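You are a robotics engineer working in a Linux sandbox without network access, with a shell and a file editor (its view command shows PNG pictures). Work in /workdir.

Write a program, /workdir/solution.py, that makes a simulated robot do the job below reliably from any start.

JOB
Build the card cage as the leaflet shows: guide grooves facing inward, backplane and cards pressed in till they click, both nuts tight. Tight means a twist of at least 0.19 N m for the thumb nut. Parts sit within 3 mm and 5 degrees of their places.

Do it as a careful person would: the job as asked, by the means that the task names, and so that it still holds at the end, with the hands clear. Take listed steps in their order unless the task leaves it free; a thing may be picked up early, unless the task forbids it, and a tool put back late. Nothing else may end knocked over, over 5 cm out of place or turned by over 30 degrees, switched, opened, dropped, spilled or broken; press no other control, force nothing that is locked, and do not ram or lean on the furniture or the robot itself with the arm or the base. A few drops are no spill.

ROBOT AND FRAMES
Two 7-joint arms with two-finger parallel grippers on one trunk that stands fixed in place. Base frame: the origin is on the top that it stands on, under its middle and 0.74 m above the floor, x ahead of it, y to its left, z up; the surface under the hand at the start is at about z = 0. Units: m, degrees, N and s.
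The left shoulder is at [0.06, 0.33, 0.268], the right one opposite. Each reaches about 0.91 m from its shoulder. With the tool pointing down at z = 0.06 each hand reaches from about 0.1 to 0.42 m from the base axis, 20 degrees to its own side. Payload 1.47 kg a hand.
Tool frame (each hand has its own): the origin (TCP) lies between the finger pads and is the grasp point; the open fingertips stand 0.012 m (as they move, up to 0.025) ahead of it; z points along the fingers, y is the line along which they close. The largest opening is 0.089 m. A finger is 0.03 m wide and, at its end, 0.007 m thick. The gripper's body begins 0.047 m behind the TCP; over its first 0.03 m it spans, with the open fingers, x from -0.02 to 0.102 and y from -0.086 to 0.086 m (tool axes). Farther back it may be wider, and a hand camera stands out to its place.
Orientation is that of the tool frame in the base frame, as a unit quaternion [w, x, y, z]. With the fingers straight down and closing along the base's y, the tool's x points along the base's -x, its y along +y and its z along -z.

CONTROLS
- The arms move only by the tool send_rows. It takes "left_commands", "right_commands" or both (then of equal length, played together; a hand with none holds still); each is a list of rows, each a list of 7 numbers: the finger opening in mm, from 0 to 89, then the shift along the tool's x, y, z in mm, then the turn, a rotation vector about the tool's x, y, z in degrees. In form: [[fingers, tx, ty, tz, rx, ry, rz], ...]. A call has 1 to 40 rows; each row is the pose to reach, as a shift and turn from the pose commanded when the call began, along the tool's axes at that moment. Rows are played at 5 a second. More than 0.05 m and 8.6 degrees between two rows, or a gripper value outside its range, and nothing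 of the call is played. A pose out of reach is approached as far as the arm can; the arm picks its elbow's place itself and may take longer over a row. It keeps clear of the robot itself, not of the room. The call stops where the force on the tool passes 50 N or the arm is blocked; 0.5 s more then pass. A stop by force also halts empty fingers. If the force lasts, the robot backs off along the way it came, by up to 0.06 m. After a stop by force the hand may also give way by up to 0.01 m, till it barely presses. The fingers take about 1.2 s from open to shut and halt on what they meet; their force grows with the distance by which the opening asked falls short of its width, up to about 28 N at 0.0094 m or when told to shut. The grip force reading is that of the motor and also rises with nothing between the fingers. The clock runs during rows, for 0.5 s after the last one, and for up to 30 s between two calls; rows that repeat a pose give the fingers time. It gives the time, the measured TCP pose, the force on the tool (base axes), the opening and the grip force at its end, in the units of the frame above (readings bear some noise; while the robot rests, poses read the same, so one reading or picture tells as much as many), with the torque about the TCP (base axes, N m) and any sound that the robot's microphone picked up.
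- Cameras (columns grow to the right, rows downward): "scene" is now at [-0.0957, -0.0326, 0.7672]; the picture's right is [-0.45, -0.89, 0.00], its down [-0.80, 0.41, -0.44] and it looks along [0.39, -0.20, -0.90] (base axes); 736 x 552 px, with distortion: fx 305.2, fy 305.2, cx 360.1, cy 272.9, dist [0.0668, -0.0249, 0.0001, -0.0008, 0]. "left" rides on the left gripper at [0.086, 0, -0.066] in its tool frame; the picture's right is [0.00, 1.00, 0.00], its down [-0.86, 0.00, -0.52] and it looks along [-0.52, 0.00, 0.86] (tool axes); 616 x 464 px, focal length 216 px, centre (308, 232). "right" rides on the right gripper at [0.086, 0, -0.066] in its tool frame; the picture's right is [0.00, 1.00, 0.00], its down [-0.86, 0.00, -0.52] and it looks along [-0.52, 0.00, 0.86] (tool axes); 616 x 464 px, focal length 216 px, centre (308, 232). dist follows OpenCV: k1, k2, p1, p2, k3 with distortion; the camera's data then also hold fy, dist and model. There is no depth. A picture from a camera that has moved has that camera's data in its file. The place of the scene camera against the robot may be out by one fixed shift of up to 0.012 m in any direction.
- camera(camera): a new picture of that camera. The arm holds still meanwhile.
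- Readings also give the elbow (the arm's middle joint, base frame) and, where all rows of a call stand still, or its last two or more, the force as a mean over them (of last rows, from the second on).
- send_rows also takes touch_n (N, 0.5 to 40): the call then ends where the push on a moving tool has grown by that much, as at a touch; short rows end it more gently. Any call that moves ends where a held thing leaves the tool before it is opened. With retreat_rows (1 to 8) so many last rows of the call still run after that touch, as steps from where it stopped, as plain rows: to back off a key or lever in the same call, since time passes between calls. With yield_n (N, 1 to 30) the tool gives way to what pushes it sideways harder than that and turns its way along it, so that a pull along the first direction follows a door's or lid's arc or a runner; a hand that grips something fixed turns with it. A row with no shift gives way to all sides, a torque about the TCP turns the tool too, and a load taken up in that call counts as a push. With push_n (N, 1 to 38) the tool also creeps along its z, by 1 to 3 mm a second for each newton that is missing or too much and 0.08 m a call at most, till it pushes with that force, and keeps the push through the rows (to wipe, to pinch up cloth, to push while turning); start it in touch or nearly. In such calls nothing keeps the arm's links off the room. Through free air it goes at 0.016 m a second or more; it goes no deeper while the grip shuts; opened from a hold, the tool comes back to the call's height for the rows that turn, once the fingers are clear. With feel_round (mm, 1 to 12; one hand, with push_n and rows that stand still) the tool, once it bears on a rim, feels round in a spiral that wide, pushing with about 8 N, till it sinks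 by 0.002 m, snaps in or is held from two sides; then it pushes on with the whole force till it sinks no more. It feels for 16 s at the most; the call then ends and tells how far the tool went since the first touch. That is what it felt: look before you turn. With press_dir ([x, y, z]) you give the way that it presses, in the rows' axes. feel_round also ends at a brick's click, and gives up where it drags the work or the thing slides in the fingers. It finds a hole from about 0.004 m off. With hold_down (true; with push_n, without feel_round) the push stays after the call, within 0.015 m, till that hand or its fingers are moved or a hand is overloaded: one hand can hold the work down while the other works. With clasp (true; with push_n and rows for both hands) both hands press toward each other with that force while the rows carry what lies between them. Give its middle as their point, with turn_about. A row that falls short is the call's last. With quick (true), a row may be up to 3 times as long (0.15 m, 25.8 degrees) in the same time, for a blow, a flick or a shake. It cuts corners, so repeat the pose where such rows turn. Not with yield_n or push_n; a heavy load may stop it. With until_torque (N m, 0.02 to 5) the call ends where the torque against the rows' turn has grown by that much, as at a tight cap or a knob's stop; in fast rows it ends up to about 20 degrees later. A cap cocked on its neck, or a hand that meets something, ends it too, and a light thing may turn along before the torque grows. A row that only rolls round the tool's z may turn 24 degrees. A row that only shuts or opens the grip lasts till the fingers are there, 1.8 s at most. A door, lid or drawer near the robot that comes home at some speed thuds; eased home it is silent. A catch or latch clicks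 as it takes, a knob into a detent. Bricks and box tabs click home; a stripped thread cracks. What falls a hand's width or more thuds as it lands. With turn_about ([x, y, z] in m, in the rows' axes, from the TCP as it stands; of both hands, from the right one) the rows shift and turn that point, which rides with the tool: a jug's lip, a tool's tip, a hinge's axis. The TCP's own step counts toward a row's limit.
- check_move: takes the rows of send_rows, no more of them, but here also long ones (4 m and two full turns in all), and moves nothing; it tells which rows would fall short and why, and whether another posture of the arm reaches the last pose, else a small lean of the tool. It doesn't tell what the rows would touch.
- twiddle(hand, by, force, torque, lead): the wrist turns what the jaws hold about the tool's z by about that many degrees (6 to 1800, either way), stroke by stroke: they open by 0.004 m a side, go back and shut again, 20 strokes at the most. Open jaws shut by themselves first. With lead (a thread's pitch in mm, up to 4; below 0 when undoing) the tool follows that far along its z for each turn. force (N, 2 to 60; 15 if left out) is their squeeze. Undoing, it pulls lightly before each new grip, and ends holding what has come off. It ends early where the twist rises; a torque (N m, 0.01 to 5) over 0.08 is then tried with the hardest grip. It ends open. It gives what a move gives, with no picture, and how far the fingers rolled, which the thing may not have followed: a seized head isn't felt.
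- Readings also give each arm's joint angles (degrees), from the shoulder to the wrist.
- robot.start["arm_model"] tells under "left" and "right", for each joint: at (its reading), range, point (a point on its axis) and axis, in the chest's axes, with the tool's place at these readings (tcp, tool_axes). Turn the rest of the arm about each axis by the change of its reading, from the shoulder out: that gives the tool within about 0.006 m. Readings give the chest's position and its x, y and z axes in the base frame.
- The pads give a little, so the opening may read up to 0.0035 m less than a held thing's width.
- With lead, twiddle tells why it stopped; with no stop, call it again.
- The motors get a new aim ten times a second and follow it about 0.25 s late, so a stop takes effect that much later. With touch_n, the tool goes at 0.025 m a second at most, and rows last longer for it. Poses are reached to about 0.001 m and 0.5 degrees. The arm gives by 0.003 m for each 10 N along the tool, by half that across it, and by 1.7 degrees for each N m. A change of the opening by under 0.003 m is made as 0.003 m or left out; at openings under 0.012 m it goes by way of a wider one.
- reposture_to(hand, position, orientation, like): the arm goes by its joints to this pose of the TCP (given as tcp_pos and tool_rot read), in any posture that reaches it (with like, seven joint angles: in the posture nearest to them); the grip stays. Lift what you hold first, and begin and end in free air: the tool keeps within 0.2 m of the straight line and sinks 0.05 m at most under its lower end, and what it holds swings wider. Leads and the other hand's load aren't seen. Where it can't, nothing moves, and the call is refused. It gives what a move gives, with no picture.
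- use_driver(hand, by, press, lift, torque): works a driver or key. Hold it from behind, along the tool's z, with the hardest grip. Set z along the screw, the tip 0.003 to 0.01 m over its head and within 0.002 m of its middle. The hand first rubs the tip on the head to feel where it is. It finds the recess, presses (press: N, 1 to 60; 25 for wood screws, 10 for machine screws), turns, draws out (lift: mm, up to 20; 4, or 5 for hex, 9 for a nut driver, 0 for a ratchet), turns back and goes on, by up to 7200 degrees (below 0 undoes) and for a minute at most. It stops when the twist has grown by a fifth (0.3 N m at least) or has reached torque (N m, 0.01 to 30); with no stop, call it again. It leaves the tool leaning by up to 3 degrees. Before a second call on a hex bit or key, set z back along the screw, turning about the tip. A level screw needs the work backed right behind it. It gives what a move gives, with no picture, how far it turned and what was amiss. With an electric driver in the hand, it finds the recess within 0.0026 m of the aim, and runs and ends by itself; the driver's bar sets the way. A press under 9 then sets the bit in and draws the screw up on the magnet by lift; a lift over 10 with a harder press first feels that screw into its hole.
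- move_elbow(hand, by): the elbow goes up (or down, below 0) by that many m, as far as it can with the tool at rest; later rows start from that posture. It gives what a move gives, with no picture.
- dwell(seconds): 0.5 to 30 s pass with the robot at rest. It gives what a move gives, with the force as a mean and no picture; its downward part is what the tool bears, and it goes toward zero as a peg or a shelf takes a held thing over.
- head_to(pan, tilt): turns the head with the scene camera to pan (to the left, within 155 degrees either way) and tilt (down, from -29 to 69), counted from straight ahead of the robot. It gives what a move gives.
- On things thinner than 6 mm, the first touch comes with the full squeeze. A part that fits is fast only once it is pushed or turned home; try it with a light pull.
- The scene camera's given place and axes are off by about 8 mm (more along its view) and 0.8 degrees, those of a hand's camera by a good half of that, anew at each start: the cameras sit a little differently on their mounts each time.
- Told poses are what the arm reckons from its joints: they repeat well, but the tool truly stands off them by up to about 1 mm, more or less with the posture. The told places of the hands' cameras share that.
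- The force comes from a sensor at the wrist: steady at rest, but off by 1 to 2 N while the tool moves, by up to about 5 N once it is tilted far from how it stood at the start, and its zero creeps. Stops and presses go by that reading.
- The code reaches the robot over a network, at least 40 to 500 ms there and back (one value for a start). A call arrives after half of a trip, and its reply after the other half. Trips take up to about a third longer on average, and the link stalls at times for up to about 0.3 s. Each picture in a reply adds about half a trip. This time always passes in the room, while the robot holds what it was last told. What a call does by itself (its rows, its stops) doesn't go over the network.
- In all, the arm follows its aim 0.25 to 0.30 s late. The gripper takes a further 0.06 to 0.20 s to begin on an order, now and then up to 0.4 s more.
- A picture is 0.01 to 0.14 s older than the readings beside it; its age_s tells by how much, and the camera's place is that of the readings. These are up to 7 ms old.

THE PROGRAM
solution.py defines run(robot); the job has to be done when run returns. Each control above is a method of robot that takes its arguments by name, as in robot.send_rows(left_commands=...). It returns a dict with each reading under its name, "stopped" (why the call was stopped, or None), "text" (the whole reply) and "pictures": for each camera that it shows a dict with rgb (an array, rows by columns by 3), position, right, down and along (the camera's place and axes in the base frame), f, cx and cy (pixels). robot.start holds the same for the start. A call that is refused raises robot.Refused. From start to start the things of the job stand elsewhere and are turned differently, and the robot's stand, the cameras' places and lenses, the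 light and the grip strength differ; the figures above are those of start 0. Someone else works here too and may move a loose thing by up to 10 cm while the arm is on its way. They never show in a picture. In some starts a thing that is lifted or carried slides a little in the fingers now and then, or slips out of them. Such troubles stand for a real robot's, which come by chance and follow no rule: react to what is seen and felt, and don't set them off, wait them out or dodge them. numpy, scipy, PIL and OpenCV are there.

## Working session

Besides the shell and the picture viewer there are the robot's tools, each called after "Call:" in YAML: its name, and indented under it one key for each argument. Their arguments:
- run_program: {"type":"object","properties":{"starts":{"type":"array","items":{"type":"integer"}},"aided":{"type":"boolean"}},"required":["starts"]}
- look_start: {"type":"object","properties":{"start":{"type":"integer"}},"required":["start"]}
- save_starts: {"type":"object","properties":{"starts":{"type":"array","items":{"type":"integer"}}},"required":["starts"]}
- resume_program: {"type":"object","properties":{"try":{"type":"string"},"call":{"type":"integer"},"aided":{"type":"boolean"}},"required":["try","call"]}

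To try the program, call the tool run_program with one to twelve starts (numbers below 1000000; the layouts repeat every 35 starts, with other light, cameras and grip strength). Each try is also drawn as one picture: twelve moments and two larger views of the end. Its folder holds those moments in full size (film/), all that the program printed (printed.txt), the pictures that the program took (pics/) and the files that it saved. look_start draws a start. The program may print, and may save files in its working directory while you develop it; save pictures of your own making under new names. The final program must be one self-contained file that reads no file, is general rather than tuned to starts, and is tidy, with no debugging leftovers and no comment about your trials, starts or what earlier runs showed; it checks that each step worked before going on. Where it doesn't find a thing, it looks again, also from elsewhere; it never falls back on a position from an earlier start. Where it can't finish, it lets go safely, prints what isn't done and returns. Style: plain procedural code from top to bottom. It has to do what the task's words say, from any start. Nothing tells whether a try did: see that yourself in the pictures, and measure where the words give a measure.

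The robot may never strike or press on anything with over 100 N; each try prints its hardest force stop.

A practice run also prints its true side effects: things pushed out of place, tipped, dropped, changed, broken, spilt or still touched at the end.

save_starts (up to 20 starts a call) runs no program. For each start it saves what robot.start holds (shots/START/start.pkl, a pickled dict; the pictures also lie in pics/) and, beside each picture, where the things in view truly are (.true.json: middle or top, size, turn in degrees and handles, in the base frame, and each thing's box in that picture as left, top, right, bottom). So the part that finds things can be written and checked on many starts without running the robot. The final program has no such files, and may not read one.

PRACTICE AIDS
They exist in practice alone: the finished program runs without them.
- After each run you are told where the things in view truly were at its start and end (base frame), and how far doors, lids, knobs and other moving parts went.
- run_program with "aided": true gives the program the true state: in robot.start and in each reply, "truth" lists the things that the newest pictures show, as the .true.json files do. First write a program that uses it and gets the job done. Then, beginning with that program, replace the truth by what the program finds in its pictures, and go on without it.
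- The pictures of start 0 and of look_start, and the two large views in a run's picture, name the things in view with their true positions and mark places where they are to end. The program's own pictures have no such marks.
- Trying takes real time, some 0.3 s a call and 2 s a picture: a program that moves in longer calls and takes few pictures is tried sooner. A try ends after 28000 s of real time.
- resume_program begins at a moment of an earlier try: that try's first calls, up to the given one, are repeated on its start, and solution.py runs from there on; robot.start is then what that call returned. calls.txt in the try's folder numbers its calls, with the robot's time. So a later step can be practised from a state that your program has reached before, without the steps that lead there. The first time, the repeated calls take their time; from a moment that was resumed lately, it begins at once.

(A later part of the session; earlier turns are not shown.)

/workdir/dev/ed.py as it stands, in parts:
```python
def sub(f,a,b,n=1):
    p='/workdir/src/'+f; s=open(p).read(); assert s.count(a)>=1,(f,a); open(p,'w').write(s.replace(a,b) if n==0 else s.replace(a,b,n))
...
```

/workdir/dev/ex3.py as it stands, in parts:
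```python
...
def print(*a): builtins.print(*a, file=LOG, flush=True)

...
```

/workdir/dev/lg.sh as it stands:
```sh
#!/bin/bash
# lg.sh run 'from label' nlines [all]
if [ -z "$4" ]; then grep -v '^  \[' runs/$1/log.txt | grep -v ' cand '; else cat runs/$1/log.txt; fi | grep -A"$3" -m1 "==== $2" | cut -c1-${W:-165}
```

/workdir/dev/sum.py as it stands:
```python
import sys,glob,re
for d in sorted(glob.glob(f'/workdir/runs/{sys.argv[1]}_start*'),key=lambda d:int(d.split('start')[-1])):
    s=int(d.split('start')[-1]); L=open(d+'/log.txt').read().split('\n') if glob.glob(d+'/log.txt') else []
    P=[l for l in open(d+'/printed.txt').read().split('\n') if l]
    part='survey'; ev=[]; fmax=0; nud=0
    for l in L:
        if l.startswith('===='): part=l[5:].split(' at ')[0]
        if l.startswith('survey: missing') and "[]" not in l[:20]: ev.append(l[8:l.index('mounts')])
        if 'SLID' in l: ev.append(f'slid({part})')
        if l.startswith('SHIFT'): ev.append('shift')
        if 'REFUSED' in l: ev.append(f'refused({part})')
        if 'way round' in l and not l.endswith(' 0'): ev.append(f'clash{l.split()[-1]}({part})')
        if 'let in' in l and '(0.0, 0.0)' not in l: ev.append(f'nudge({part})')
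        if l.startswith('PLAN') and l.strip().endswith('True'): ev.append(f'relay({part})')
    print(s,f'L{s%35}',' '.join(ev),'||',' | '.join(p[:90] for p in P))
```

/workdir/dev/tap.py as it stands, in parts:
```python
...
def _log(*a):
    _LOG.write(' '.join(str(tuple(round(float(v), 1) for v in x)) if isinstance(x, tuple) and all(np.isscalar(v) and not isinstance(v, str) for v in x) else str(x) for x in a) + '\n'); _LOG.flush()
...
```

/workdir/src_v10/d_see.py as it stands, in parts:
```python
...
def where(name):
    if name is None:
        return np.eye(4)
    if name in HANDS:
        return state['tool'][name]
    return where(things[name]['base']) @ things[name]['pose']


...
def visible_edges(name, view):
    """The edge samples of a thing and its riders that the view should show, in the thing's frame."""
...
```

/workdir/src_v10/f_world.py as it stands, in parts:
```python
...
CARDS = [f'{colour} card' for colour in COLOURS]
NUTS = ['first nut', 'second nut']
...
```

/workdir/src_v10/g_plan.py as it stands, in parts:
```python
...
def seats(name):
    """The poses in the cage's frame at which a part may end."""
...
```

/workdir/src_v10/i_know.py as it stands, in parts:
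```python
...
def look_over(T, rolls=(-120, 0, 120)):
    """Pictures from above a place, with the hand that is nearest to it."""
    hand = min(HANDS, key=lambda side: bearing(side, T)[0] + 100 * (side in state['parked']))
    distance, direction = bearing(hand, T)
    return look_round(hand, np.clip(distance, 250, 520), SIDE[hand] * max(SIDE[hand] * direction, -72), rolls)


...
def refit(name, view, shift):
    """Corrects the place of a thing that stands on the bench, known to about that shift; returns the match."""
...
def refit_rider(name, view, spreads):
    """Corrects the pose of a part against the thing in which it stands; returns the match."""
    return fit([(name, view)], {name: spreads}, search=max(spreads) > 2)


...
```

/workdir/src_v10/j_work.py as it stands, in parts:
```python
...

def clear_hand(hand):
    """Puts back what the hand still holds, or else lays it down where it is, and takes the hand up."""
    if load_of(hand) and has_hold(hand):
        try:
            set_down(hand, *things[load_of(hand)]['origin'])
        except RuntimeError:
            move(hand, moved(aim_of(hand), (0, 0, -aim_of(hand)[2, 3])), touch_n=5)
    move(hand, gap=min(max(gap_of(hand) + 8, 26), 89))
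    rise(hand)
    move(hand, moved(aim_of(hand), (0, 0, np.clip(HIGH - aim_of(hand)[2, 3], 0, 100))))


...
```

```bash
cd /workdir && cat dev/tap.py; tail -5 runs/038_start114/calls.txt; tail -12 runs/038_start114/calls.txt | cut -c1-150
```

```text
# ================================================================ development tap (not part of the final program)
import pickle as _pickle, re as _re, traceback as _tb, time as _time
np.set_printoptions(precision=2, suppress=True, linewidth=200)
_LOG = open('log.txt', 'w'); _D = {'truth': None}
def _log(*a):
    _LOG.write(' '.join(str(tuple(round(float(v), 1) for v in x)) if isinstance(x, tuple) and all(np.isscalar(v) and not isinstance(v, str) for v in x) else str(x) for x in a) + '\n'); _LOG.flush()
def _strip(r):
    d = {k: v for k, v in r.items() if k != 'pictures'}
    d['pictures'] = {c: {**{k: v for k, v in p.items() if k != 'rgb'}, 'png': cv2.imencode('.png', p['rgb'])[1]} for c, p in (r.get('pictures') or {}).items() if c != 'scene'}
    return d
def _error(name):
    tr = _D['truth']
    if not tr: return ''
    tr = tr['things'] if isinstance(tr, dict) else tr
    k = 'cage' if name == 'cage' else None if name in ('rack', 'holder', 'spot') else kind(name)
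    if k is None: return ''
    label, z = {'cage': ('cage chassis', 64), 'guide': ('card guide', 44), 'backplane': ('backplane', 7.5), 'card': (name, 48.5), 'bar': ('hold-down bar', 6), 'nut': ('thumb nut', 7)}[k]
    T = where(name); c = carry(T, (0, 0, z)); ts = [t for t in tr if t['name'] == label]
    if not ts: return '(unseen)'
    t = min(ts, key=lambda t: np.linalg.norm(np.array(t['centre']) * 1000 - c))
    return f"TRUE-EST {((np.array(t['centre']) * 1000 - c) @ T[:3, :3]).round(1)} yaw {wrap(t['yaw'] + 90 * (k == 'bar') - yaw_of(T)):.1f} tilt {t.get('tilt')}"
def _snap(label):
    _log(f'==== {label} at call {state["robot"].n}')
    _pickle.dump(({k: v for k, v in state.items() if k not in ('robot', 'reply')}, {n: {k: v for k, v in t.items() if k != 'shape'} for n, t in things.items()}), open(f'snap_{state["robot"].n}.pkl', 'wb'))
def _skip(to_do):
    while _RESUME and (things[to_do[0][1]]['seated'] or to_do[0][0] is set_aside and things[GUIDES[0]]['seated']): to_do.pop(0)
class _Tap:
    def __init__(self, robot):
        self._r = robot; self.start = robot.start; self.Refused = robot.Refused; self.n = _RESUME[1] if _RESUME else 0
        self.f = open('tape.pkl', 'wb'); _pickle.dump(('start', {}, _strip(robot.start)), self.f)
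    def __getattr__(self, name):
        def f(**a):
            try:
                r = getattr(self._r, name)(**a)
            except self.Refused as e:
                _pickle.dump((name, a, str(e)), self.f); self.f.flush(); _log(f'  [{self.n}] {name} REFUSED', e); raise
            self.n += 1
            if r.get('truth') is not None and name == 'camera': _D['truth'] = r['truth']
            d = _strip(r)
            if name == 'camera': d['world'] = {n: (t['base'], t['pose'].copy()) for n, t in things.items()}, dict(state.get('mount', {}))
            _pickle.dump((name, a, d), self.f); self.f.flush()
            h = a.get('hand') or a.get('camera') or ('left' if 'left_commands' in a else 'right')
            if h + '_tcp_pos' in r and name != 'check_move':
                x = ' | '.join(l for l in r['text'].split('\n') if not _re.match(r'(time_s|left_|right_|chest|head pan|left joints|right joints|stops so)', l))
                o = {k: v for k, v in a.items() if k in ('touch_n', 'by', 'torque', 'until_torque', 'push_n')}
                _log(f"  [{self.n}] {r['time_s']:.0f}s {name[:4]} {h[0]} {o or ''} p={np.array(r[h + '_tcp_pos']) * 1000} F={r[h + '_wrist_force']} M={r[h + '_moment']} g={r[h + '_finger_gap'] * 1000:.1f} {('STOP ' + r['stopped'][:90]) if r['stopped'] else ''} {x[:170] if not r['stopped'] else x.replace(r['stopped'], '')[:170]}")
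            else:
                _log(f'  [{self.n}] {name} {h}', r['text'][:200] if name == 'check_move' else '')
            return r
        return f
_run = run
def _resumed(robot):
    st, th = _pickle.load(open(f'/workdir/runs/{_RESUME[0]}/snap_{_RESUME[1]}.pkl', 'rb'))
    list_things(); state.update(st, robot=robot)
    for n, t in th.items(): things.setdefault(n, {}).update(t)
    reply = robot.start if 'left_tcp_pos' in robot.start else robot.dwell(seconds=0.5)
    note_reply(reply); state.setdefault('unreached', []); state.setdefault('chance', np.random.default_rng(0)); state.setdefault('home', where('cage')[:3, 3])
    if things['backplane']['seated']: recolour_cage()
    return True
def run(robot):
    t = _time.process_time()
    if _RESUME: globals()['begin'] = _resumed
    try:
        _run(_Tap(robot))
    except Exception:
        _log(_tb.format_exc()); print(_tb.format_exc()[-300:])
    _log('cpu', _time.process_time() - t)
454 1020.6 s send_rows
455 1022.1 s send_rows
456 1022.2 s camera
457 1023.4 s send_rows
458 1025.4 s send_rows
447 925.2 s twiddle
448 928.6 s send_rows
449 929.5 s send_rows
450 1004.1 s twiddle
451 1006.3 s send_rows
452 1007.2 s send_rows
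453 1019.8 s twiddle
454 1020.6 s send_rows
455 1022.1 s send_rows
456 1022.2 s camera
457 1023.4 s send_rows
458 1025.4 s send_rows
```

```bash
cd /workdir && cat > /tmp/e2.py <<'EOF'
import sys; sys.path.insert(0,'dev')
from ed import *
sub('j_work.py', '''def clear_hand(hand):
''', '''def inspect():
    """Looks down on the whole cage once more and says which of the upper parts do not show in their seats."""
    try:
        view = look_over(where('cage'), (0,))[0]
    except RuntimeError as trouble:
        print(f'last look: {trouble}')
        return
    refit('cage', view, 3)
    for name in (*CARDS, 'bar', *NUTS):
        _log('   last look', name, len(visible_edges(name, view)[0]), refit_rider(name, view, (0.5,) * 6))
        if refit_rider(name, view, (0.5,) * 6) < 0.33:
            print(f'the {name} does not show in its seat')


def clear_hand(hand):
''')
sub('j_work.py', '''            to_do.pop(0)
    for hand in [hand''', '''            to_do.pop(0)
    if not to_do:
        inspect()
    for hand in [hand''')
EOF
python3 /tmp/e2.py && python3 build.py dev && echo ok
```

```text
ok
```

Call:
run_program:
  starts: [115,116,117,118,119,121]
  aided: true

```text
start 115: the program ran to its end; ended at 842 s after 374 calls; force stops 0; side effects: none; picture: runs/039_start115/film.png
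truly, at the start (base frame, m): cage chassis middle [0.273, 0.115, 0.064], turned -17.0 degrees; card guide middle [0.349, 0.355, 0.048], turned 90.0 degrees; card guide middle [0.349, 0.315, 0.048], turned 90.0 degrees; card guide middle [0.349, 0.275, 0.048], turned 90.0 degrees; card guide middle [0.349, 0.235, 0.048], turned 90.0 degrees; card guide middle [0.401, 0.355, 0.048], turned -90.0 degrees; card guide middle [0.401, 0.315, 0.048], turned -90.0 degrees; card guide middle [0.401, 0.275, 0.048], turned -90.0 degrees; card guide middle [0.401, 0.235, 0.048], turned -90.0 degrees; hold-down bar middle [0.221, -0.342, 0.006], turned -87.0 degrees; backplane middle [0.21, 0.346, 0.008], turned 72.0 degrees; red card middle [0.345, -0.222, 0.053], turned -90.0 degrees; green card middle [0.345, -0.134, 0.053], turned -90.0 degrees; blue card middle [0.345, -0.266, 0.053], turned -90.0 degrees; yellow card middle [0.345, -0.178, 0.053], turned -90.0 degrees; thumb nut middle [0.114, -0.125, 0.007], turned 35.0 degrees
truly, at the end (base frame, m): cage chassis middle [0.273, 0.115, 0.064], turned -17.0 degrees; card guide middle [0.345, 0.148, 0.053], turned -17.0 degrees; card guide middle [0.307, 0.159, 0.053], turned -17.0 degrees; card guide middle [0.269, 0.171, 0.053], turned -17.0 degrees; card guide middle [0.23, 0.183, 0.053], turned -16.0 degrees; card guide middle [0.315, 0.048, 0.053], turned 163.0 degrees; card guide middle [0.276, 0.06, 0.053], turned 163.0 degrees; card guide middle [0.238, 0.071, 0.053], turned 163.0 degrees; card guide middle [0.2, 0.083, 0.053], turned 163.0 degrees; hold-down bar middle [0.282, 0.144, 0.109], turned -17.0 degrees; backplane middle [0.273, 0.115, 0.022], turned -17.0 degrees; red card middle [0.215, 0.133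, 0.07], turned -17.0 degrees; green card middle [0.254, 0.121, 0.07], turned -17.0 degrees; blue card middle [0.292, 0.109, 0.07], turned -17.0 degrees; yellow card middle [0.33, 0.098, 0.07], turned -17.0 degrees; thumb nut middle [0.182, 0.174, 0.122], turned 34.0 degrees
the cage is built

start 116: the program ran to its end; ended at 978 s after 421 calls; force stops 0; side effects: none; picture: runs/039_start116/film.png
truly, at the start (base frame, m): cage chassis middle [0.195, -0.039, 0.064], turned -165.0 degrees; card guide middle [0.349, 0.255, 0.048], turned 90.0 degrees; card guide middle [0.349, 0.215, 0.048], turned 90.0 degrees; card guide middle [0.349, 0.175, 0.048], turned 90.0 degrees; card guide middle [0.349, 0.135, 0.048], turned 90.0 degrees; card guide middle [0.401, 0.255, 0.048], turned -90.0 degrees; card guide middle [0.401, 0.215, 0.048], turned -90.0 degrees; card guide middle [0.401, 0.175, 0.048], turned -90.0 degrees; card guide middle [0.401, 0.135, 0.048], turned -90.0 degrees; hold-down bar middle [0.195, -0.352, 0.006], turned -123.0 degrees; backplane middle [0.146, 0.166, 0.008], turned -159.0 degrees; red card middle [0.345, -0.322, 0.053], turned -90.0 degrees; green card middle [0.345, -0.234, 0.053], turned -90.0 degrees; blue card middle [0.345, -0.366, 0.053], turned -90.0 degrees; yellow card middle [0.345, -0.278, 0.053], turned -90.0 degrees; thumb nut middle [0.483, -0.298, 0.007], turned -174.0 degrees
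truly, at the end (base frame, m): cage chassis middle [0.195, -0.039, 0.064], turned -165.0 degrees; card guide middle [0.151, -0.105, 0.053], turned -164.0 degrees; card guide middle [0.19, -0.095, 0.053], turned -164.0 degrees; card guide middle [0.229, -0.084, 0.053], turned -165.0 degrees; card guide middle [0.267, -0.073, 0.053], turned -165.0 degrees; card guide middle [0.124, -0.005, 0.053], turned 15.0 degrees; card guide middle [0.162, 0.006, 0.053], turned 15.0 degrees; card guide middle [0.201, 0.016, 0.053], turned 16.0 degrees; card guide middle [0.24, 0.027, 0.053], turned 15.0 degrees; hold-down bar middle [0.204, -0.068, 0.109], turned -164.0 degrees; backplane middle [0.195, -0.039, 0.022], turned -165.0 degrees; red card middle [0.253, -0.023, 0.07], turned -165.0 degrees; green card middle [0.215, -0.034, 0.07], turned -165.0 degrees; blue card middle [0.176, -0.045, 0.07], turned -165.0 degrees; yellow card middle [0.138, -0.055, 0.07], turned -165.0 degrees; thumb nut middle [0.103, -0.096, 0.122], turned -111.0 degrees
the cage is built

start 117: the program ran to its end; ended at 955 s after 397 calls; force stops 0; side effects: none; picture: runs/039_start117/film.png
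truly, at the start (base frame, m): cage chassis middle [0.266, -0.124, 0.064], turned -17.0 degrees; card guide middle [0.349, 0.155, 0.048], turned 90.0 degrees; card guide middle [0.349, 0.115, 0.048], turned 90.0 degrees; card guide middle [0.349, 0.075, 0.048], turned 90.0 degrees; card guide middle [0.349, 0.035, 0.048], turned 90.0 degrees; card guide middle [0.401, 0.155, 0.048], turned -90.0 degrees; card guide middle [0.401, 0.115, 0.048], turned -90.0 degrees; card guide middle [0.401, 0.075, 0.048], turned -90.0 degrees; card guide middle [0.401, 0.035, 0.048], turned -90.0 degrees; hold-down bar middle [0.55, -0.584, 0.006], turned 72.0 degrees; backplane middle [0.173, 0.103, 0.008], turned 119.0 degrees; red card middle [0.345, -0.422, 0.053], turned -90.0 degrees; green card middle [0.345, -0.334, 0.053], turned -90.0 degrees; blue card middle [0.345, -0.466, 0.053], turned -90.0 degrees; yellow card middle [0.345, -0.378, 0.053], turned -90.0 degrees; thumb nut middle [0.199, -0.318, 0.007], turned 41.0 degrees
truly, at the end (base frame, m): cage chassis middle [0.266, -0.124, 0.064], turned -17.0 degrees; card guide middle [0.338, -0.091, 0.053], turned -17.0 degrees; card guide middle [0.3, -0.08, 0.053], turned -17.0 degrees; card guide middle [0.262, -0.068, 0.053], turned -17.0 degrees; card guide middle [0.224, -0.056, 0.053], turned -17.0 degrees; card guide middle [0.308, -0.191, 0.053], turned 163.0 degrees; card guide middle [0.27, -0.179, 0.053], turned 163.0 degrees; card guide middle [0.232, -0.168, 0.053], turned 162.0 degrees; card guide middle [0.193, -0.156, 0.053], turned 163.0 degrees; hold-down bar middle [0.274, -0.095, 0.109], turned 163.0 degrees; backplane middle [0.266, -0.124, 0.022], turned -17.0 degrees; red card middle [0.208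, -0.106, 0.07], turned -17.0 degrees; green card middle [0.247, -0.118, 0.07], turned -17.0 degrees; blue card middle [0.285, -0.13, 0.07], turned -17.0 degrees; yellow card middle [0.323, -0.141, 0.07], turned -17.0 degrees; thumb nut middle [0.175, -0.065, 0.122], turned 103.0 degrees
backplane: the backplane is not where it was
the cage is built

start 118: the program ran to its end; ended at 1439 s after 691 calls; force stops 0; side effects: none; picture: runs/039_start118/film.png
truly, at the start (base frame, m): cage chassis middle [0.308, 0.259, 0.064], turned 130.0 degrees; card guide middle [0.349, 0.555, 0.048], turned 90.0 degrees; card guide middle [0.349, 0.515, 0.048], turned 90.0 degrees; card guide middle [0.349, 0.475, 0.048], turned 90.0 degrees; card guide middle [0.349, 0.435, 0.048], turned 90.0 degrees; card guide middle [0.401, 0.555, 0.048], turned -90.0 degrees; card guide middle [0.401, 0.515, 0.048], turned -90.0 degrees; card guide middle [0.401, 0.475, 0.048], turned -90.0 degrees; card guide middle [0.401, 0.435, 0.048], turned -90.0 degrees; hold-down bar middle [0.301, -0.131, 0.006], turned 165.0 degrees; backplane middle [0.091, 0.501, 0.008], turned 84.0 degrees; red card middle [0.345, -0.022, 0.053], turned -90.0 degrees; green card middle [0.345, 0.066, 0.053], turned -90.0 degrees; blue card middle [0.345, -0.066, 0.053], turned -90.0 degrees; yellow card middle [0.345, 0.022, 0.053], turned -90.0 degrees; thumb nut middle [0.315, -0.206, 0.007], turned 23.0 degrees
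truly, at the end (base frame, m): cage chassis middle [0.308, 0.259, 0.064], turned 130.0 degrees; card guide middle [0.23, 0.272, 0.053], turned 130.0 degrees; card guide middle [0.255, 0.241, 0.053], turned 129.0 degrees; card guide middle [0.279, 0.21, 0.053], turned 130.0 degrees; card guide middle [0.306, 0.179, 0.053], turned 130.0 degrees; card guide middle [0.309, 0.338, 0.053], turned -50.0 degrees; card guide middle [0.335, 0.307, 0.053], turned -50.0 degrees; card guide middle [0.36, 0.277, 0.053], turned -50.0 degrees; card guide middle [0.386, 0.246, 0.053], turned -50.0 degrees; hold-down bar middle [0.301, -0.131, 0.006], turned 165.0 degrees; backplane middle [0.308, 0.259, 0.022], turned 130.0 degrees; red card middle [0.346, 0.213, 0.07], turned 130.0 degrees; green card middle [0.312, 0.234, 0.078], turned 137.0 degrees; blue card middle [0.345, -0.066, 0.053], turned -90.0 degrees; yellow card middle [0.345, 0.022, 0.053], turned -90.0 degrees; thumb nut middle [0.315, -0.206, 0.007], turned 23.0 degrees
green card: stopped (left hand): the held thing left the tool; the commanded pose is now the measured one
green card: the green card is not found
green card: the green card is not found
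green card: the green card is not found
green card: the green card is not found
green card: the green card is not found
green card: the green card is not found
not done: green card, blue card, yellow card, bar, first nut, second nut

start 119: the program ran to its end; ended at 951 s after 401 calls; force stops 0; side effects: none; picture: runs/039_start119/film.png
truly, at the start (base frame, m): cage chassis middle [0.28, 0.337, 0.064], turned -3.0 degrees; card guide middle [0.349, 0.655, 0.048], turned 90.0 degrees; card guide middle [0.349, 0.615, 0.048], turned 90.0 degrees; card guide middle [0.349, 0.575, 0.048], turned 90.0 degrees; card guide middle [0.349, 0.535, 0.048], turned 90.0 degrees; card guide middle [0.401, 0.655, 0.048], turned -90.0 degrees; card guide middle [0.401, 0.615, 0.048], turned -90.0 degrees; card guide middle [0.401, 0.575, 0.048], turned -90.0 degrees; card guide middle [0.401, 0.535, 0.048], turned -90.0 degrees; hold-down bar middle [0.176, 0.132, 0.006], turned -118.0 degrees; backplane middle [0.124, 0.523, 0.008], turned 141.0 degrees; red card middle [0.345, 0.078, 0.053], turned -90.0 degrees; green card middle [0.345, 0.166, 0.053], turned -90.0 degrees; blue card middle [0.345, 0.034, 0.053], turned -90.0 degrees; yellow card middle [0.345, 0.122, 0.053], turned -90.0 degrees; thumb nut middle [0.272, -0.09, 0.007], turned -48.0 degrees
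truly, at the end (base frame, m): cage chassis middle [0.302, 0.354, 0.064], turned -4.0 degrees; card guide middle [0.366, 0.402, 0.053], turned -4.0 degrees; card guide middle [0.326, 0.404, 0.053], turned -4.0 degrees; card guide middle [0.286, 0.407, 0.053], turned -4.0 degrees; card guide middle [0.246, 0.41, 0.053], turned -4.0 degrees; card guide middle [0.359, 0.298, 0.053], turned 176.0 degrees; card guide middle [0.319, 0.301, 0.053], turned 176.0 degrees; card guide middle [0.279, 0.303, 0.053], turned 176.0 degrees; card guide middle [0.239, 0.306, 0.053], turned 176.0 degrees; hold-down bar middle [0.304, 0.384, 0.109], turned -4.0 degrees; backplane middle [0.302, 0.354, 0.022], turned -4.0 degrees; red card middle [0.243, 0.358, 0.07], turned -4.0 degrees; green card middle [0.283, 0.355, 0.07], turned -4.0 degrees; blue card middle [0.322, 0.352, 0.07], turned -4.0 degrees; yellow card middle [0.362, 0.35, 0.07], turned -4.0 degrees; thumb nut middle [0.201, 0.391, 0.122], turned 26.0 degrees
bar: stopped in row 6 (left hand): the held thing left the tool; the commanded pose is now the measured one
the cage is built

start 121: the program ran to its end; ended at 946 s after 385 calls; force stops 0; side effects: none; picture: runs/039_start121/film.png
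truly, at the start (base frame, m): cage chassis middle [0.231, -0.158, 0.064], turned -155.0 degrees; card guide middle [0.349, 0.155, 0.048], turned 90.0 degrees; card guide middle [0.349, 0.115, 0.048], turned 90.0 degrees; card guide middle [0.349, 0.075, 0.048], turned 90.0 degrees; card guide middle [0.349, 0.035, 0.048], turned 90.0 degrees; card guide middle [0.401, 0.155, 0.048], turned -90.0 degrees; card guide middle [0.401, 0.115, 0.048], turned -90.0 degrees; card guide middle [0.401, 0.075, 0.048], turned -90.0 degrees; card guide middle [0.401, 0.035, 0.048], turned -90.0 degrees; hold-down bar middle [0.218, -0.596, 0.006], turned -82.0 degrees; backplane middle [0.158, 0.091, 0.008], turned -106.0 degrees; red card middle [0.345, -0.422, 0.053], turned -90.0 degrees; green card middle [0.345, -0.334, 0.053], turned -90.0 degrees; blue card middle [0.345, -0.466, 0.053], turned -90.0 degrees; yellow card middle [0.345, -0.378, 0.053], turned -90.0 degrees; thumb nut middle [0.182, -0.393, 0.007], turned -160.0 degrees
truly, at the end (base frame, m): cage chassis middle [0.237, -0.139, 0.064], turned -150.0 degrees; card guide middle [0.211, -0.214, 0.053], turned -150.0 degrees; card guide middle [0.246, -0.194, 0.053], turned -150.0 degrees; card guide middle [0.281, -0.174, 0.053], turned -150.0 degrees; card guide middle [0.315, -0.153, 0.053], turned -150.0 degrees; card guide middle [0.159, -0.124, 0.053], turned 30.0 degrees; card guide middle [0.194, -0.104, 0.053], turned 30.0 degrees; card guide middle [0.228, -0.084, 0.053], turned 30.0 degrees; card guide middle [0.263, -0.064, 0.053], turned 30.0 degrees; hold-down bar middle [0.252, -0.165, 0.109], turned 30.0 degrees; backplane middle [0.237, -0.139, 0.022], turned -150.0 degrees; red card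 middle [0.289, -0.109, 0.07], turned -150.0 degrees; green card middle [0.254, -0.129, 0.07], turned -150.0 degrees; blue card middle [0.22, -0.149, 0.07], turned -150.0 degrees; yellow card middle [0.185, -0.169, 0.07], turned -150.0 degrees; thumb nut middle [0.342, -0.112, 0.122], turned -111.0 degrees
the cage is built
```

```bash
cd /workdir; python3 dev/sum.py 039; grep -h 'last look' runs/039_*/log.txt; W=190 dev/lg.sh 039_start118 'green card' 50 all
```

```text
115 L10  || the cage is built
116 L11 slid(bar) nudge(bar) nudge(bar) slid(bar) nudge(bar) slid(bar) nudge(bar) slid(bar) nudge(bar) slid(bar) nudge(bar) slid(bar) nudge(bar) slid(bar) nudge(bar) slid(bar) nudge(bar) slid(bar) nudge(bar) || the cage is built
117 L12  || backplane: the backplane is not where it was | the cage is built
118 L13 slid(backplane) slid(backplane) slid(backplane) slid(backplane) slid(red card) slid(red card) || green card: stopped (left hand): the held thing left the tool; the commanded pose is now t | green card: the green card is not found | green card: the green card is not found | green card: the green card is not found | green card: the green card is not found | green card: the green card is not found | green card: the green card is not found | not done: green card, blue card, yellow card, bar, first nut, second nut
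119 L14 shift slid(backplane) slid(backplane) slid(backplane) slid(guide 6) slid(guide 6) slid(guide 8) slid(guide 8) || bar: stopped in row 6 (left hand): the held thing left the tool; the commanded pose is now | the cage is built
121 L16 shift slid(backplane) slid(backplane) slid(backplane) slid(backplane) slid(red card) slid(red card) slid(bar) || the cage is built
   last look red card 198 0.7525252525252525
   last look green card 224 0.7792792792792793
   last look blue card 230 0.7347826086956522
   last look yellow card 180 0.8166666666666667
   last look bar 173 0.6494252873563219
   last look first nut 76 0.8947368421052632
   last look second nut 76 0.9605263157894737
   last look red card 180 0.9166666666666666
   last look green card 188 0.8457446808510638
   last look blue card 221 0.85
   last look yellow card 222 0.8018018018018018
   last look bar 151 0.8933333333333333
   last look first nut 76 0.9473684210526315
   last look second nut 76 0.868421052631579
   last look red card 210 0.7688679245283019
   last look green card 227 0.6782608695652174
   last look blue card 180 0.7555555555555555
   last look yellow card 180 0.7252747252747253
   last look bar 173 0.45930232558139533
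   last look first nut 76 0.7631578947368421
   last look second nut 76 0.9210526315789473
   last look red card 184 0.8206521739130435
   last look green card 220 0.7889908256880734
   last look blue card 207 0.7669902912621359
   last look yellow card 184 0.7608695652173914
   last look bar 155 0.7935483870967742
   last look first nut 76 0.8947368421052632
   last look second nut 64 0.9375
   last look red card 182 0.8021978021978022
   last look green card 221 0.7828054298642534
   last look blue card 222 0.8198198198198198
   last look yellow card 196 0.6887755102040817
   last look bar 166 0.572289156626506
   last look first nut 64 0.984375
   last look second nut 76 0.7763157894736842
==== green card at call 218
PLAN green card left 6 [  0.     0.   108.5  127.28 127.28  -0.  ] (388.7, -42.8) (274.7, -18.3) 
  [219] 382s repo l  p=[345.6  65.6 175.1] F=[-0.1, 0.0, -0.3] M=[0.0, -0.01, 0.0] g=26.0  
  [220] 383s send l  p=[345.6  65.7 175. ] F=[-0.1, 0.0, -0.4] M=[0.0, -0.01, 0.0] g=26.0  
  [221] 385s send l  p=[345.3  66.1 138.1] F=[0.1, 0.0, -0.3] M=[-0.02, 0.01, 0.01] g=26.0  
  [222] camera left 
   refit rack 0.78 [ 0.02 -0.59 -0.33 -0.    0.   -0.06] 
  [223] 388s send l {'touch_n': 5} p=[344.7  65.7 112. ] F=[-0.2, 0.4, -0.1] M=[-0.07, -0.03, 0.01] g=26.0  
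  [224] 389s send l  p=[344.7  65.7 112.2] F=[-0.6, 0.5, 0.7] M=[-0.07, 0.05, 0.0] g=13.2  
  [225] 391s send l  p=[344.6  66.1 249. ] F=[-0.3, 0.3, -0.9] M=[-0.05, -0.05, 0.02] g=12.7  
  [226] 395s repo l  p=[323.3 237.6 250.3] F=[0.3, 0.1, -0.6] M=[-0.04, 0.04, 0.0] g=0.0 STOP stopped (left hand): the held thing left the tool; the commanded pose is now the measured  
TROUBLE green card stopped (left hand): the held thing left the tool; the commanded pose is now the measured one 
  [227] 397s send l  p=[323.4 237.2 250.3] F=[0.2, 0.2, -0.7] M=[-0.04, 0.03, 0.0] g=0.0  
LOST green card [323.72 237.13 142.16  -0.23  -0.07 136.41]
  [228] 399s send l  p=[323.4 237.2 250.3] F=[0.2, 0.1, -0.6] M=[-0.03, 0.03, 0.0] g=26.0  
  [229] 400s repo l  p=[344.6  64.9 330.7] F=[0.0, 0.2, -0.4] M=[-0.06, 0.0, 0.0] g=26.0  
  [230] camera left 
  [231] 404s repo l  p=[344.9  65.8 329.8] F=[0.0, 0.5, -0.4] M=[-0.09, 0.0, 0.0] g=26.0  
  [232] camera left 
  [233] 408s repo l  p=[344.5  65.6 329.5] F=[0.2, 0.3, -0.5] M=[-0.05, 0.04, 0.01] g=26.0  
  [234] camera left 
   refit rack 0.88 [ 0.38  0.18  0.9  -0.   -0.    0.05] 
   refit rack 0.9 [-0.11  0.36 -0.36  0.   -0.    0.05] 
   refit rack 0.85 [ 0.1  -0.26  0.45  0.    0.   -0.04] 
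   locate green card rack 0.33 [-1.66 -1.    1.21  1.62 -2.48  0.65] TRUE-EST [-164.   -28.    31.4] yaw -133.6 tilt 14
   locate green card rack 0.34 [-1.7  -2.08  6.55  5.42 -1.79 -0.4 ] TRUE-EST [-164.5  -25.4   25.9] yaw -132.6 tilt 14
   locate green card rack 0.36 [-3.11  2.22  1.06 -2.61 -1.86  1.25] TRUE-EST [-163.8  -35.    27.3] yaw -134.2 tilt 14
  [235] 415s repo l  p=[320.7 243.4 330.4] F=[-0.1, -0.1, -0.5] M=[0.0, -0.01, 0.01] g=26.0  
  [236] camera left 
  [237] 419s repo l  p=[320.9 243.8 329.8] F=[-0.3, 0.3, -0.3] M=[-0.05, -0.05, 0.0] g=26.0  
  [238] camera left 
  [239] 423s repo l  p=[320.7 243.3 330.5] F=[0.0, 0.2, -0.4] M=[-0.04, 0.01, 0.0] g=26.0  
  [240] camera left 
   refit cage 0.68 [-0.09  0.21 -0.34 -0.    0.   -0.06] TRUE-EST [ 0.  -0.2  0.3] yaw 0.3 tilt 0
   refit cage 0.64 [-0.1   0.23  0.52 -0.   -0.    0.01] TRUE-EST [ 0.1 -0.4 -0.2] yaw 0.3 tilt 0
   refit cage 0.63 [-0.23  0.28  0.26  0.    0.    0.  ] TRUE-EST [ 0.4 -0.7 -0.5] yaw 0.3 tilt 0
   locate green card cage 0.32 [-0.61 -0.99  0.82  2.02  0.77  3.29] TRUE-EST [-0.7 15.2  6.7] yaw 4.0 tilt 14
   locate green card cage 0.4 [ 2.46 -3.2   8.87  7.65  0.59  5.69] TRUE-EST [-2.5 21.9 -3.4] yaw 1.6 tilt 14
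   locate green card cage 0.39 [ 0.42  7.06  7.25 14.03  0.86  2.45] TRUE-EST [-2.1 17.  -2. ] yaw 4.8 tilt 14
  [241] 430s repo l  p=[323.4 237.5 329.5] F=[0.0, 0.2, -0.3] M=[-0.05, 0.01, 0.01] g=26.0  
  [242] camera left 
  [243] 434s repo l  p=[323.6 237.6 329.6] F=[-0.2, -0.1, -0.1] M=[0.01, -0.03, -0.01] g=26.0  
  [244] camera left 
  [245] 438s repo l  p=[323.6 237.4 330. ] F=[-0.2, 0.0, -0.1] M=[-0.02, -0.04, 0.0] g=26.0  
  [246] camera left 
  [247] 443s repo l  p=[323.5 237.5 329.5] F=[0.1, 0.0, -0.4] M=[-0.01, 0.02, 0.0] g=26.0  
  [248] camera left 
  [249] 447s repo l  p=[323.5 237.1 329.5] F=[0.0, -0.1, -0.7] M=[0.01, -0.01, 0.0] g=26.0  
  [250] camera left 
  [251] 450s repo l  p=[323.8 237.3 330.1] F=[0.1, 0.0, -0.2] M=[-0.01, 0.01, 0.0] g=26.0  
  [252] camera left 
```

View /workdir/runs/039_start118/film.png

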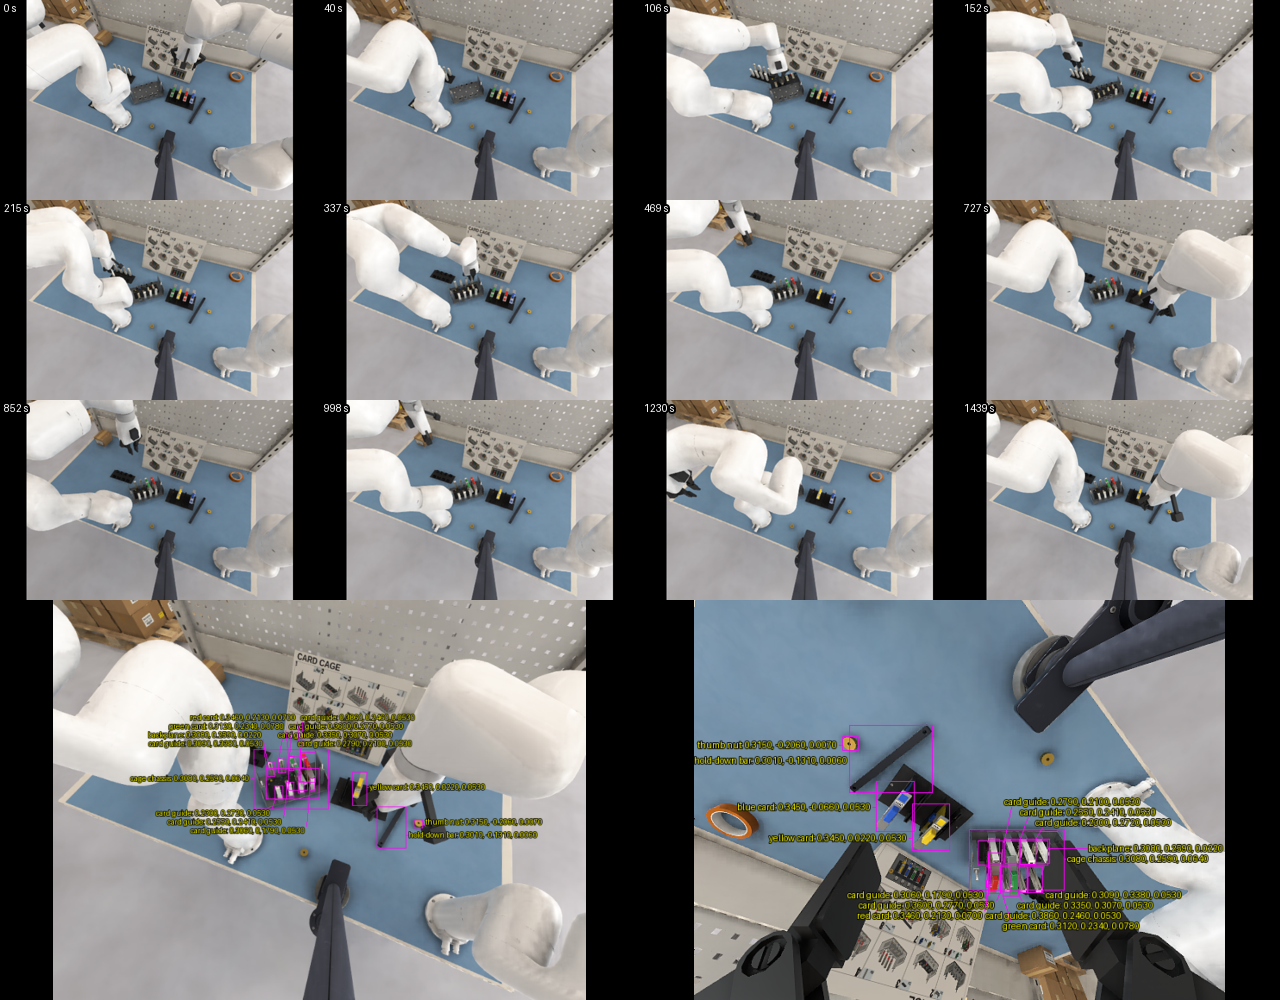

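View /workdir/runs/039_start115/film.png

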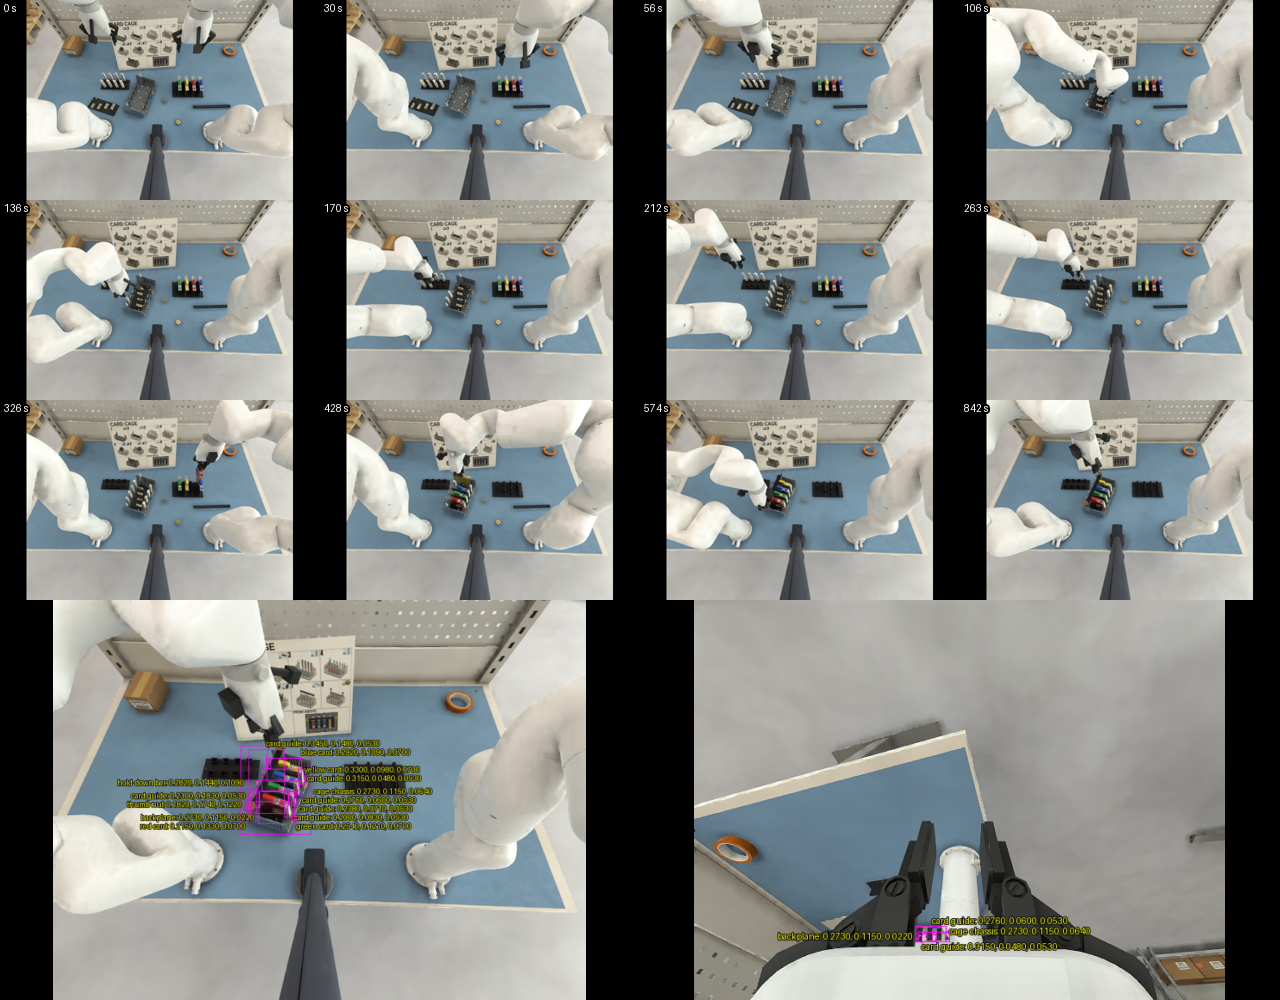

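```bash
cd /workdir && for r in runs/0[23]*_start*; do [ -f $r/printed.txt ] && grep -H 'left the tool\|no proper hold' $r/printed.txt | sed 's/runs\///; s/\/printed.txt//' | cut -c1-90 | while read l; do echo "$l => $(tail -1 $r/printed.txt | cut -c1-40)"; done; done; ls -d runs/0[23]*_start* | wc -l; for n in $(seq 20 39); do echo -n "0$n:$(ls -d runs/0${n}_* 2>/dev/null | wc -l) "; done
```

```text
022_start40:backplane: stopped in row 6 (left hand): the held thing left the tool; the com => the cage is built
022_start47:backplane: stopped in row 6 (left hand): the held thing left the tool; the com => the cage is built
022_start52:guide 3: stopped in row 6 (left hand): the held thing left the tool; the comma => the cage is built
023_start60:first nut: stopped (right hand): the held thing left the tool; the commanded p => not done: first nut, second nut
023_start66:guide 7: stopped (right hand): the held thing left the tool; the commanded pos => not done: guide 7, guide 8, red card, gr
027_start12:guide 1: stopped in row 6 (left hand): the held thing left the tool; the comma => not done: red card, green card, blue car
027_start12:guide 3: stopped in row 6 (left hand): the held thing left the tool; the comma => not done: red card, green card, blue car
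027_start20:guide 3: stopped (left hand): the held thing left the tool; the commanded pose => not done: red card, green card, blue car
028_start33:backplane: stopped in row 5 (left hand): the held thing left the tool; => the cage is built
030_start58:bar: stopped in row 5 (left hand): the held thing left the tool; the commanded => the cage is built
030_start58:bar: the left hand has no proper hold => the cage is built
030_start58:bar: stopped in row 1 (left hand): the held thing left the tool; the commanded => the cage is built
030_start60:backplane: stopped in row 6 (left hand): the held thing left the tool; the com => the cage is built
030_start67:bar: stopped in row 6 (left hand): the held thing left the tool; the commanded => the cage is built
030_start68:guide 3: stopped (left hand): the held thing left the tool; the commanded pose => not done: guide 3, guide 4, guide 5, gui
030_start70:bar: stopped (right hand): the held thing left the tool; the commanded pose is => the cage is built
032_start1:guide 5: stopped (left hand): the held thing left the tool; => the cage is built
034_start58:bar: stopped in row 6 (left hand): the held thing left the tool; the commanded => the cage is built
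034_start70:guide 1: stopped (left hand): the held thing left the tool; the commanded pose => the cage is built
034_start70:red card: stopped in row 5 (right hand): the held thing left the tool; the com => the cage is built
034_start75:first nut: stopped in row 6 (left hand): the held thing left the tool; the com => the cage is built
034_start82:green card: stopped in row 6 (right hand): the held thing left the tool; the c => the cage is built
035_start91:blue card: stopped (left hand): the held thing left the tool; the commanded po => not done: blue card, yellow card, bar, f
035_start92:red card: stopped in row 6 (left hand): the held thing left the tool; the comm => the cage is built
035_start94:red card: stopped in row 5 (left hand): the held thing left the tool; the comm => the cage is built
036_start87:blue card: stopped in row 6 (right hand): the held thing left the tool; the co => not done: bar, first nut, second nut
036_start87:blue card: stopped in row 6 (left hand): the held thing left the tool; the com => not done: bar, first nut, second nut
036_start91:red card: stopped in row 6 (right hand): the held thing left the tool; the com => the cage is built
036_start91:yellow card: stopped in row 6 (left hand): the held thing left the tool; the c => the cage is built
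037_start100:backplane: stopped in row 6 (left hand): the held thing left the tool; the co => the cage is built
038_start114:red card: stopped in row 6 (left hand): the held thing left the tool; the com => the cage is built
038_start114:first nut: stopped in row 6 (left hand): the held thing left the tool; the co => the cage is built
039_start118:green card: stopped (left hand): the held thing left the tool; the commanded => not done: green card, blue card, yellow 
039_start119:bar: stopped in row 6 (left hand): the held thing left the tool; the commande => the cage is built
137
020:3 021:1 022:12 023:12 024:5 025:4 026:4 027:4 028:4 029:1 030:12 031:6 032:6 033:5 034:12 035:12 036:4 037:12 038:12 039:6 
```

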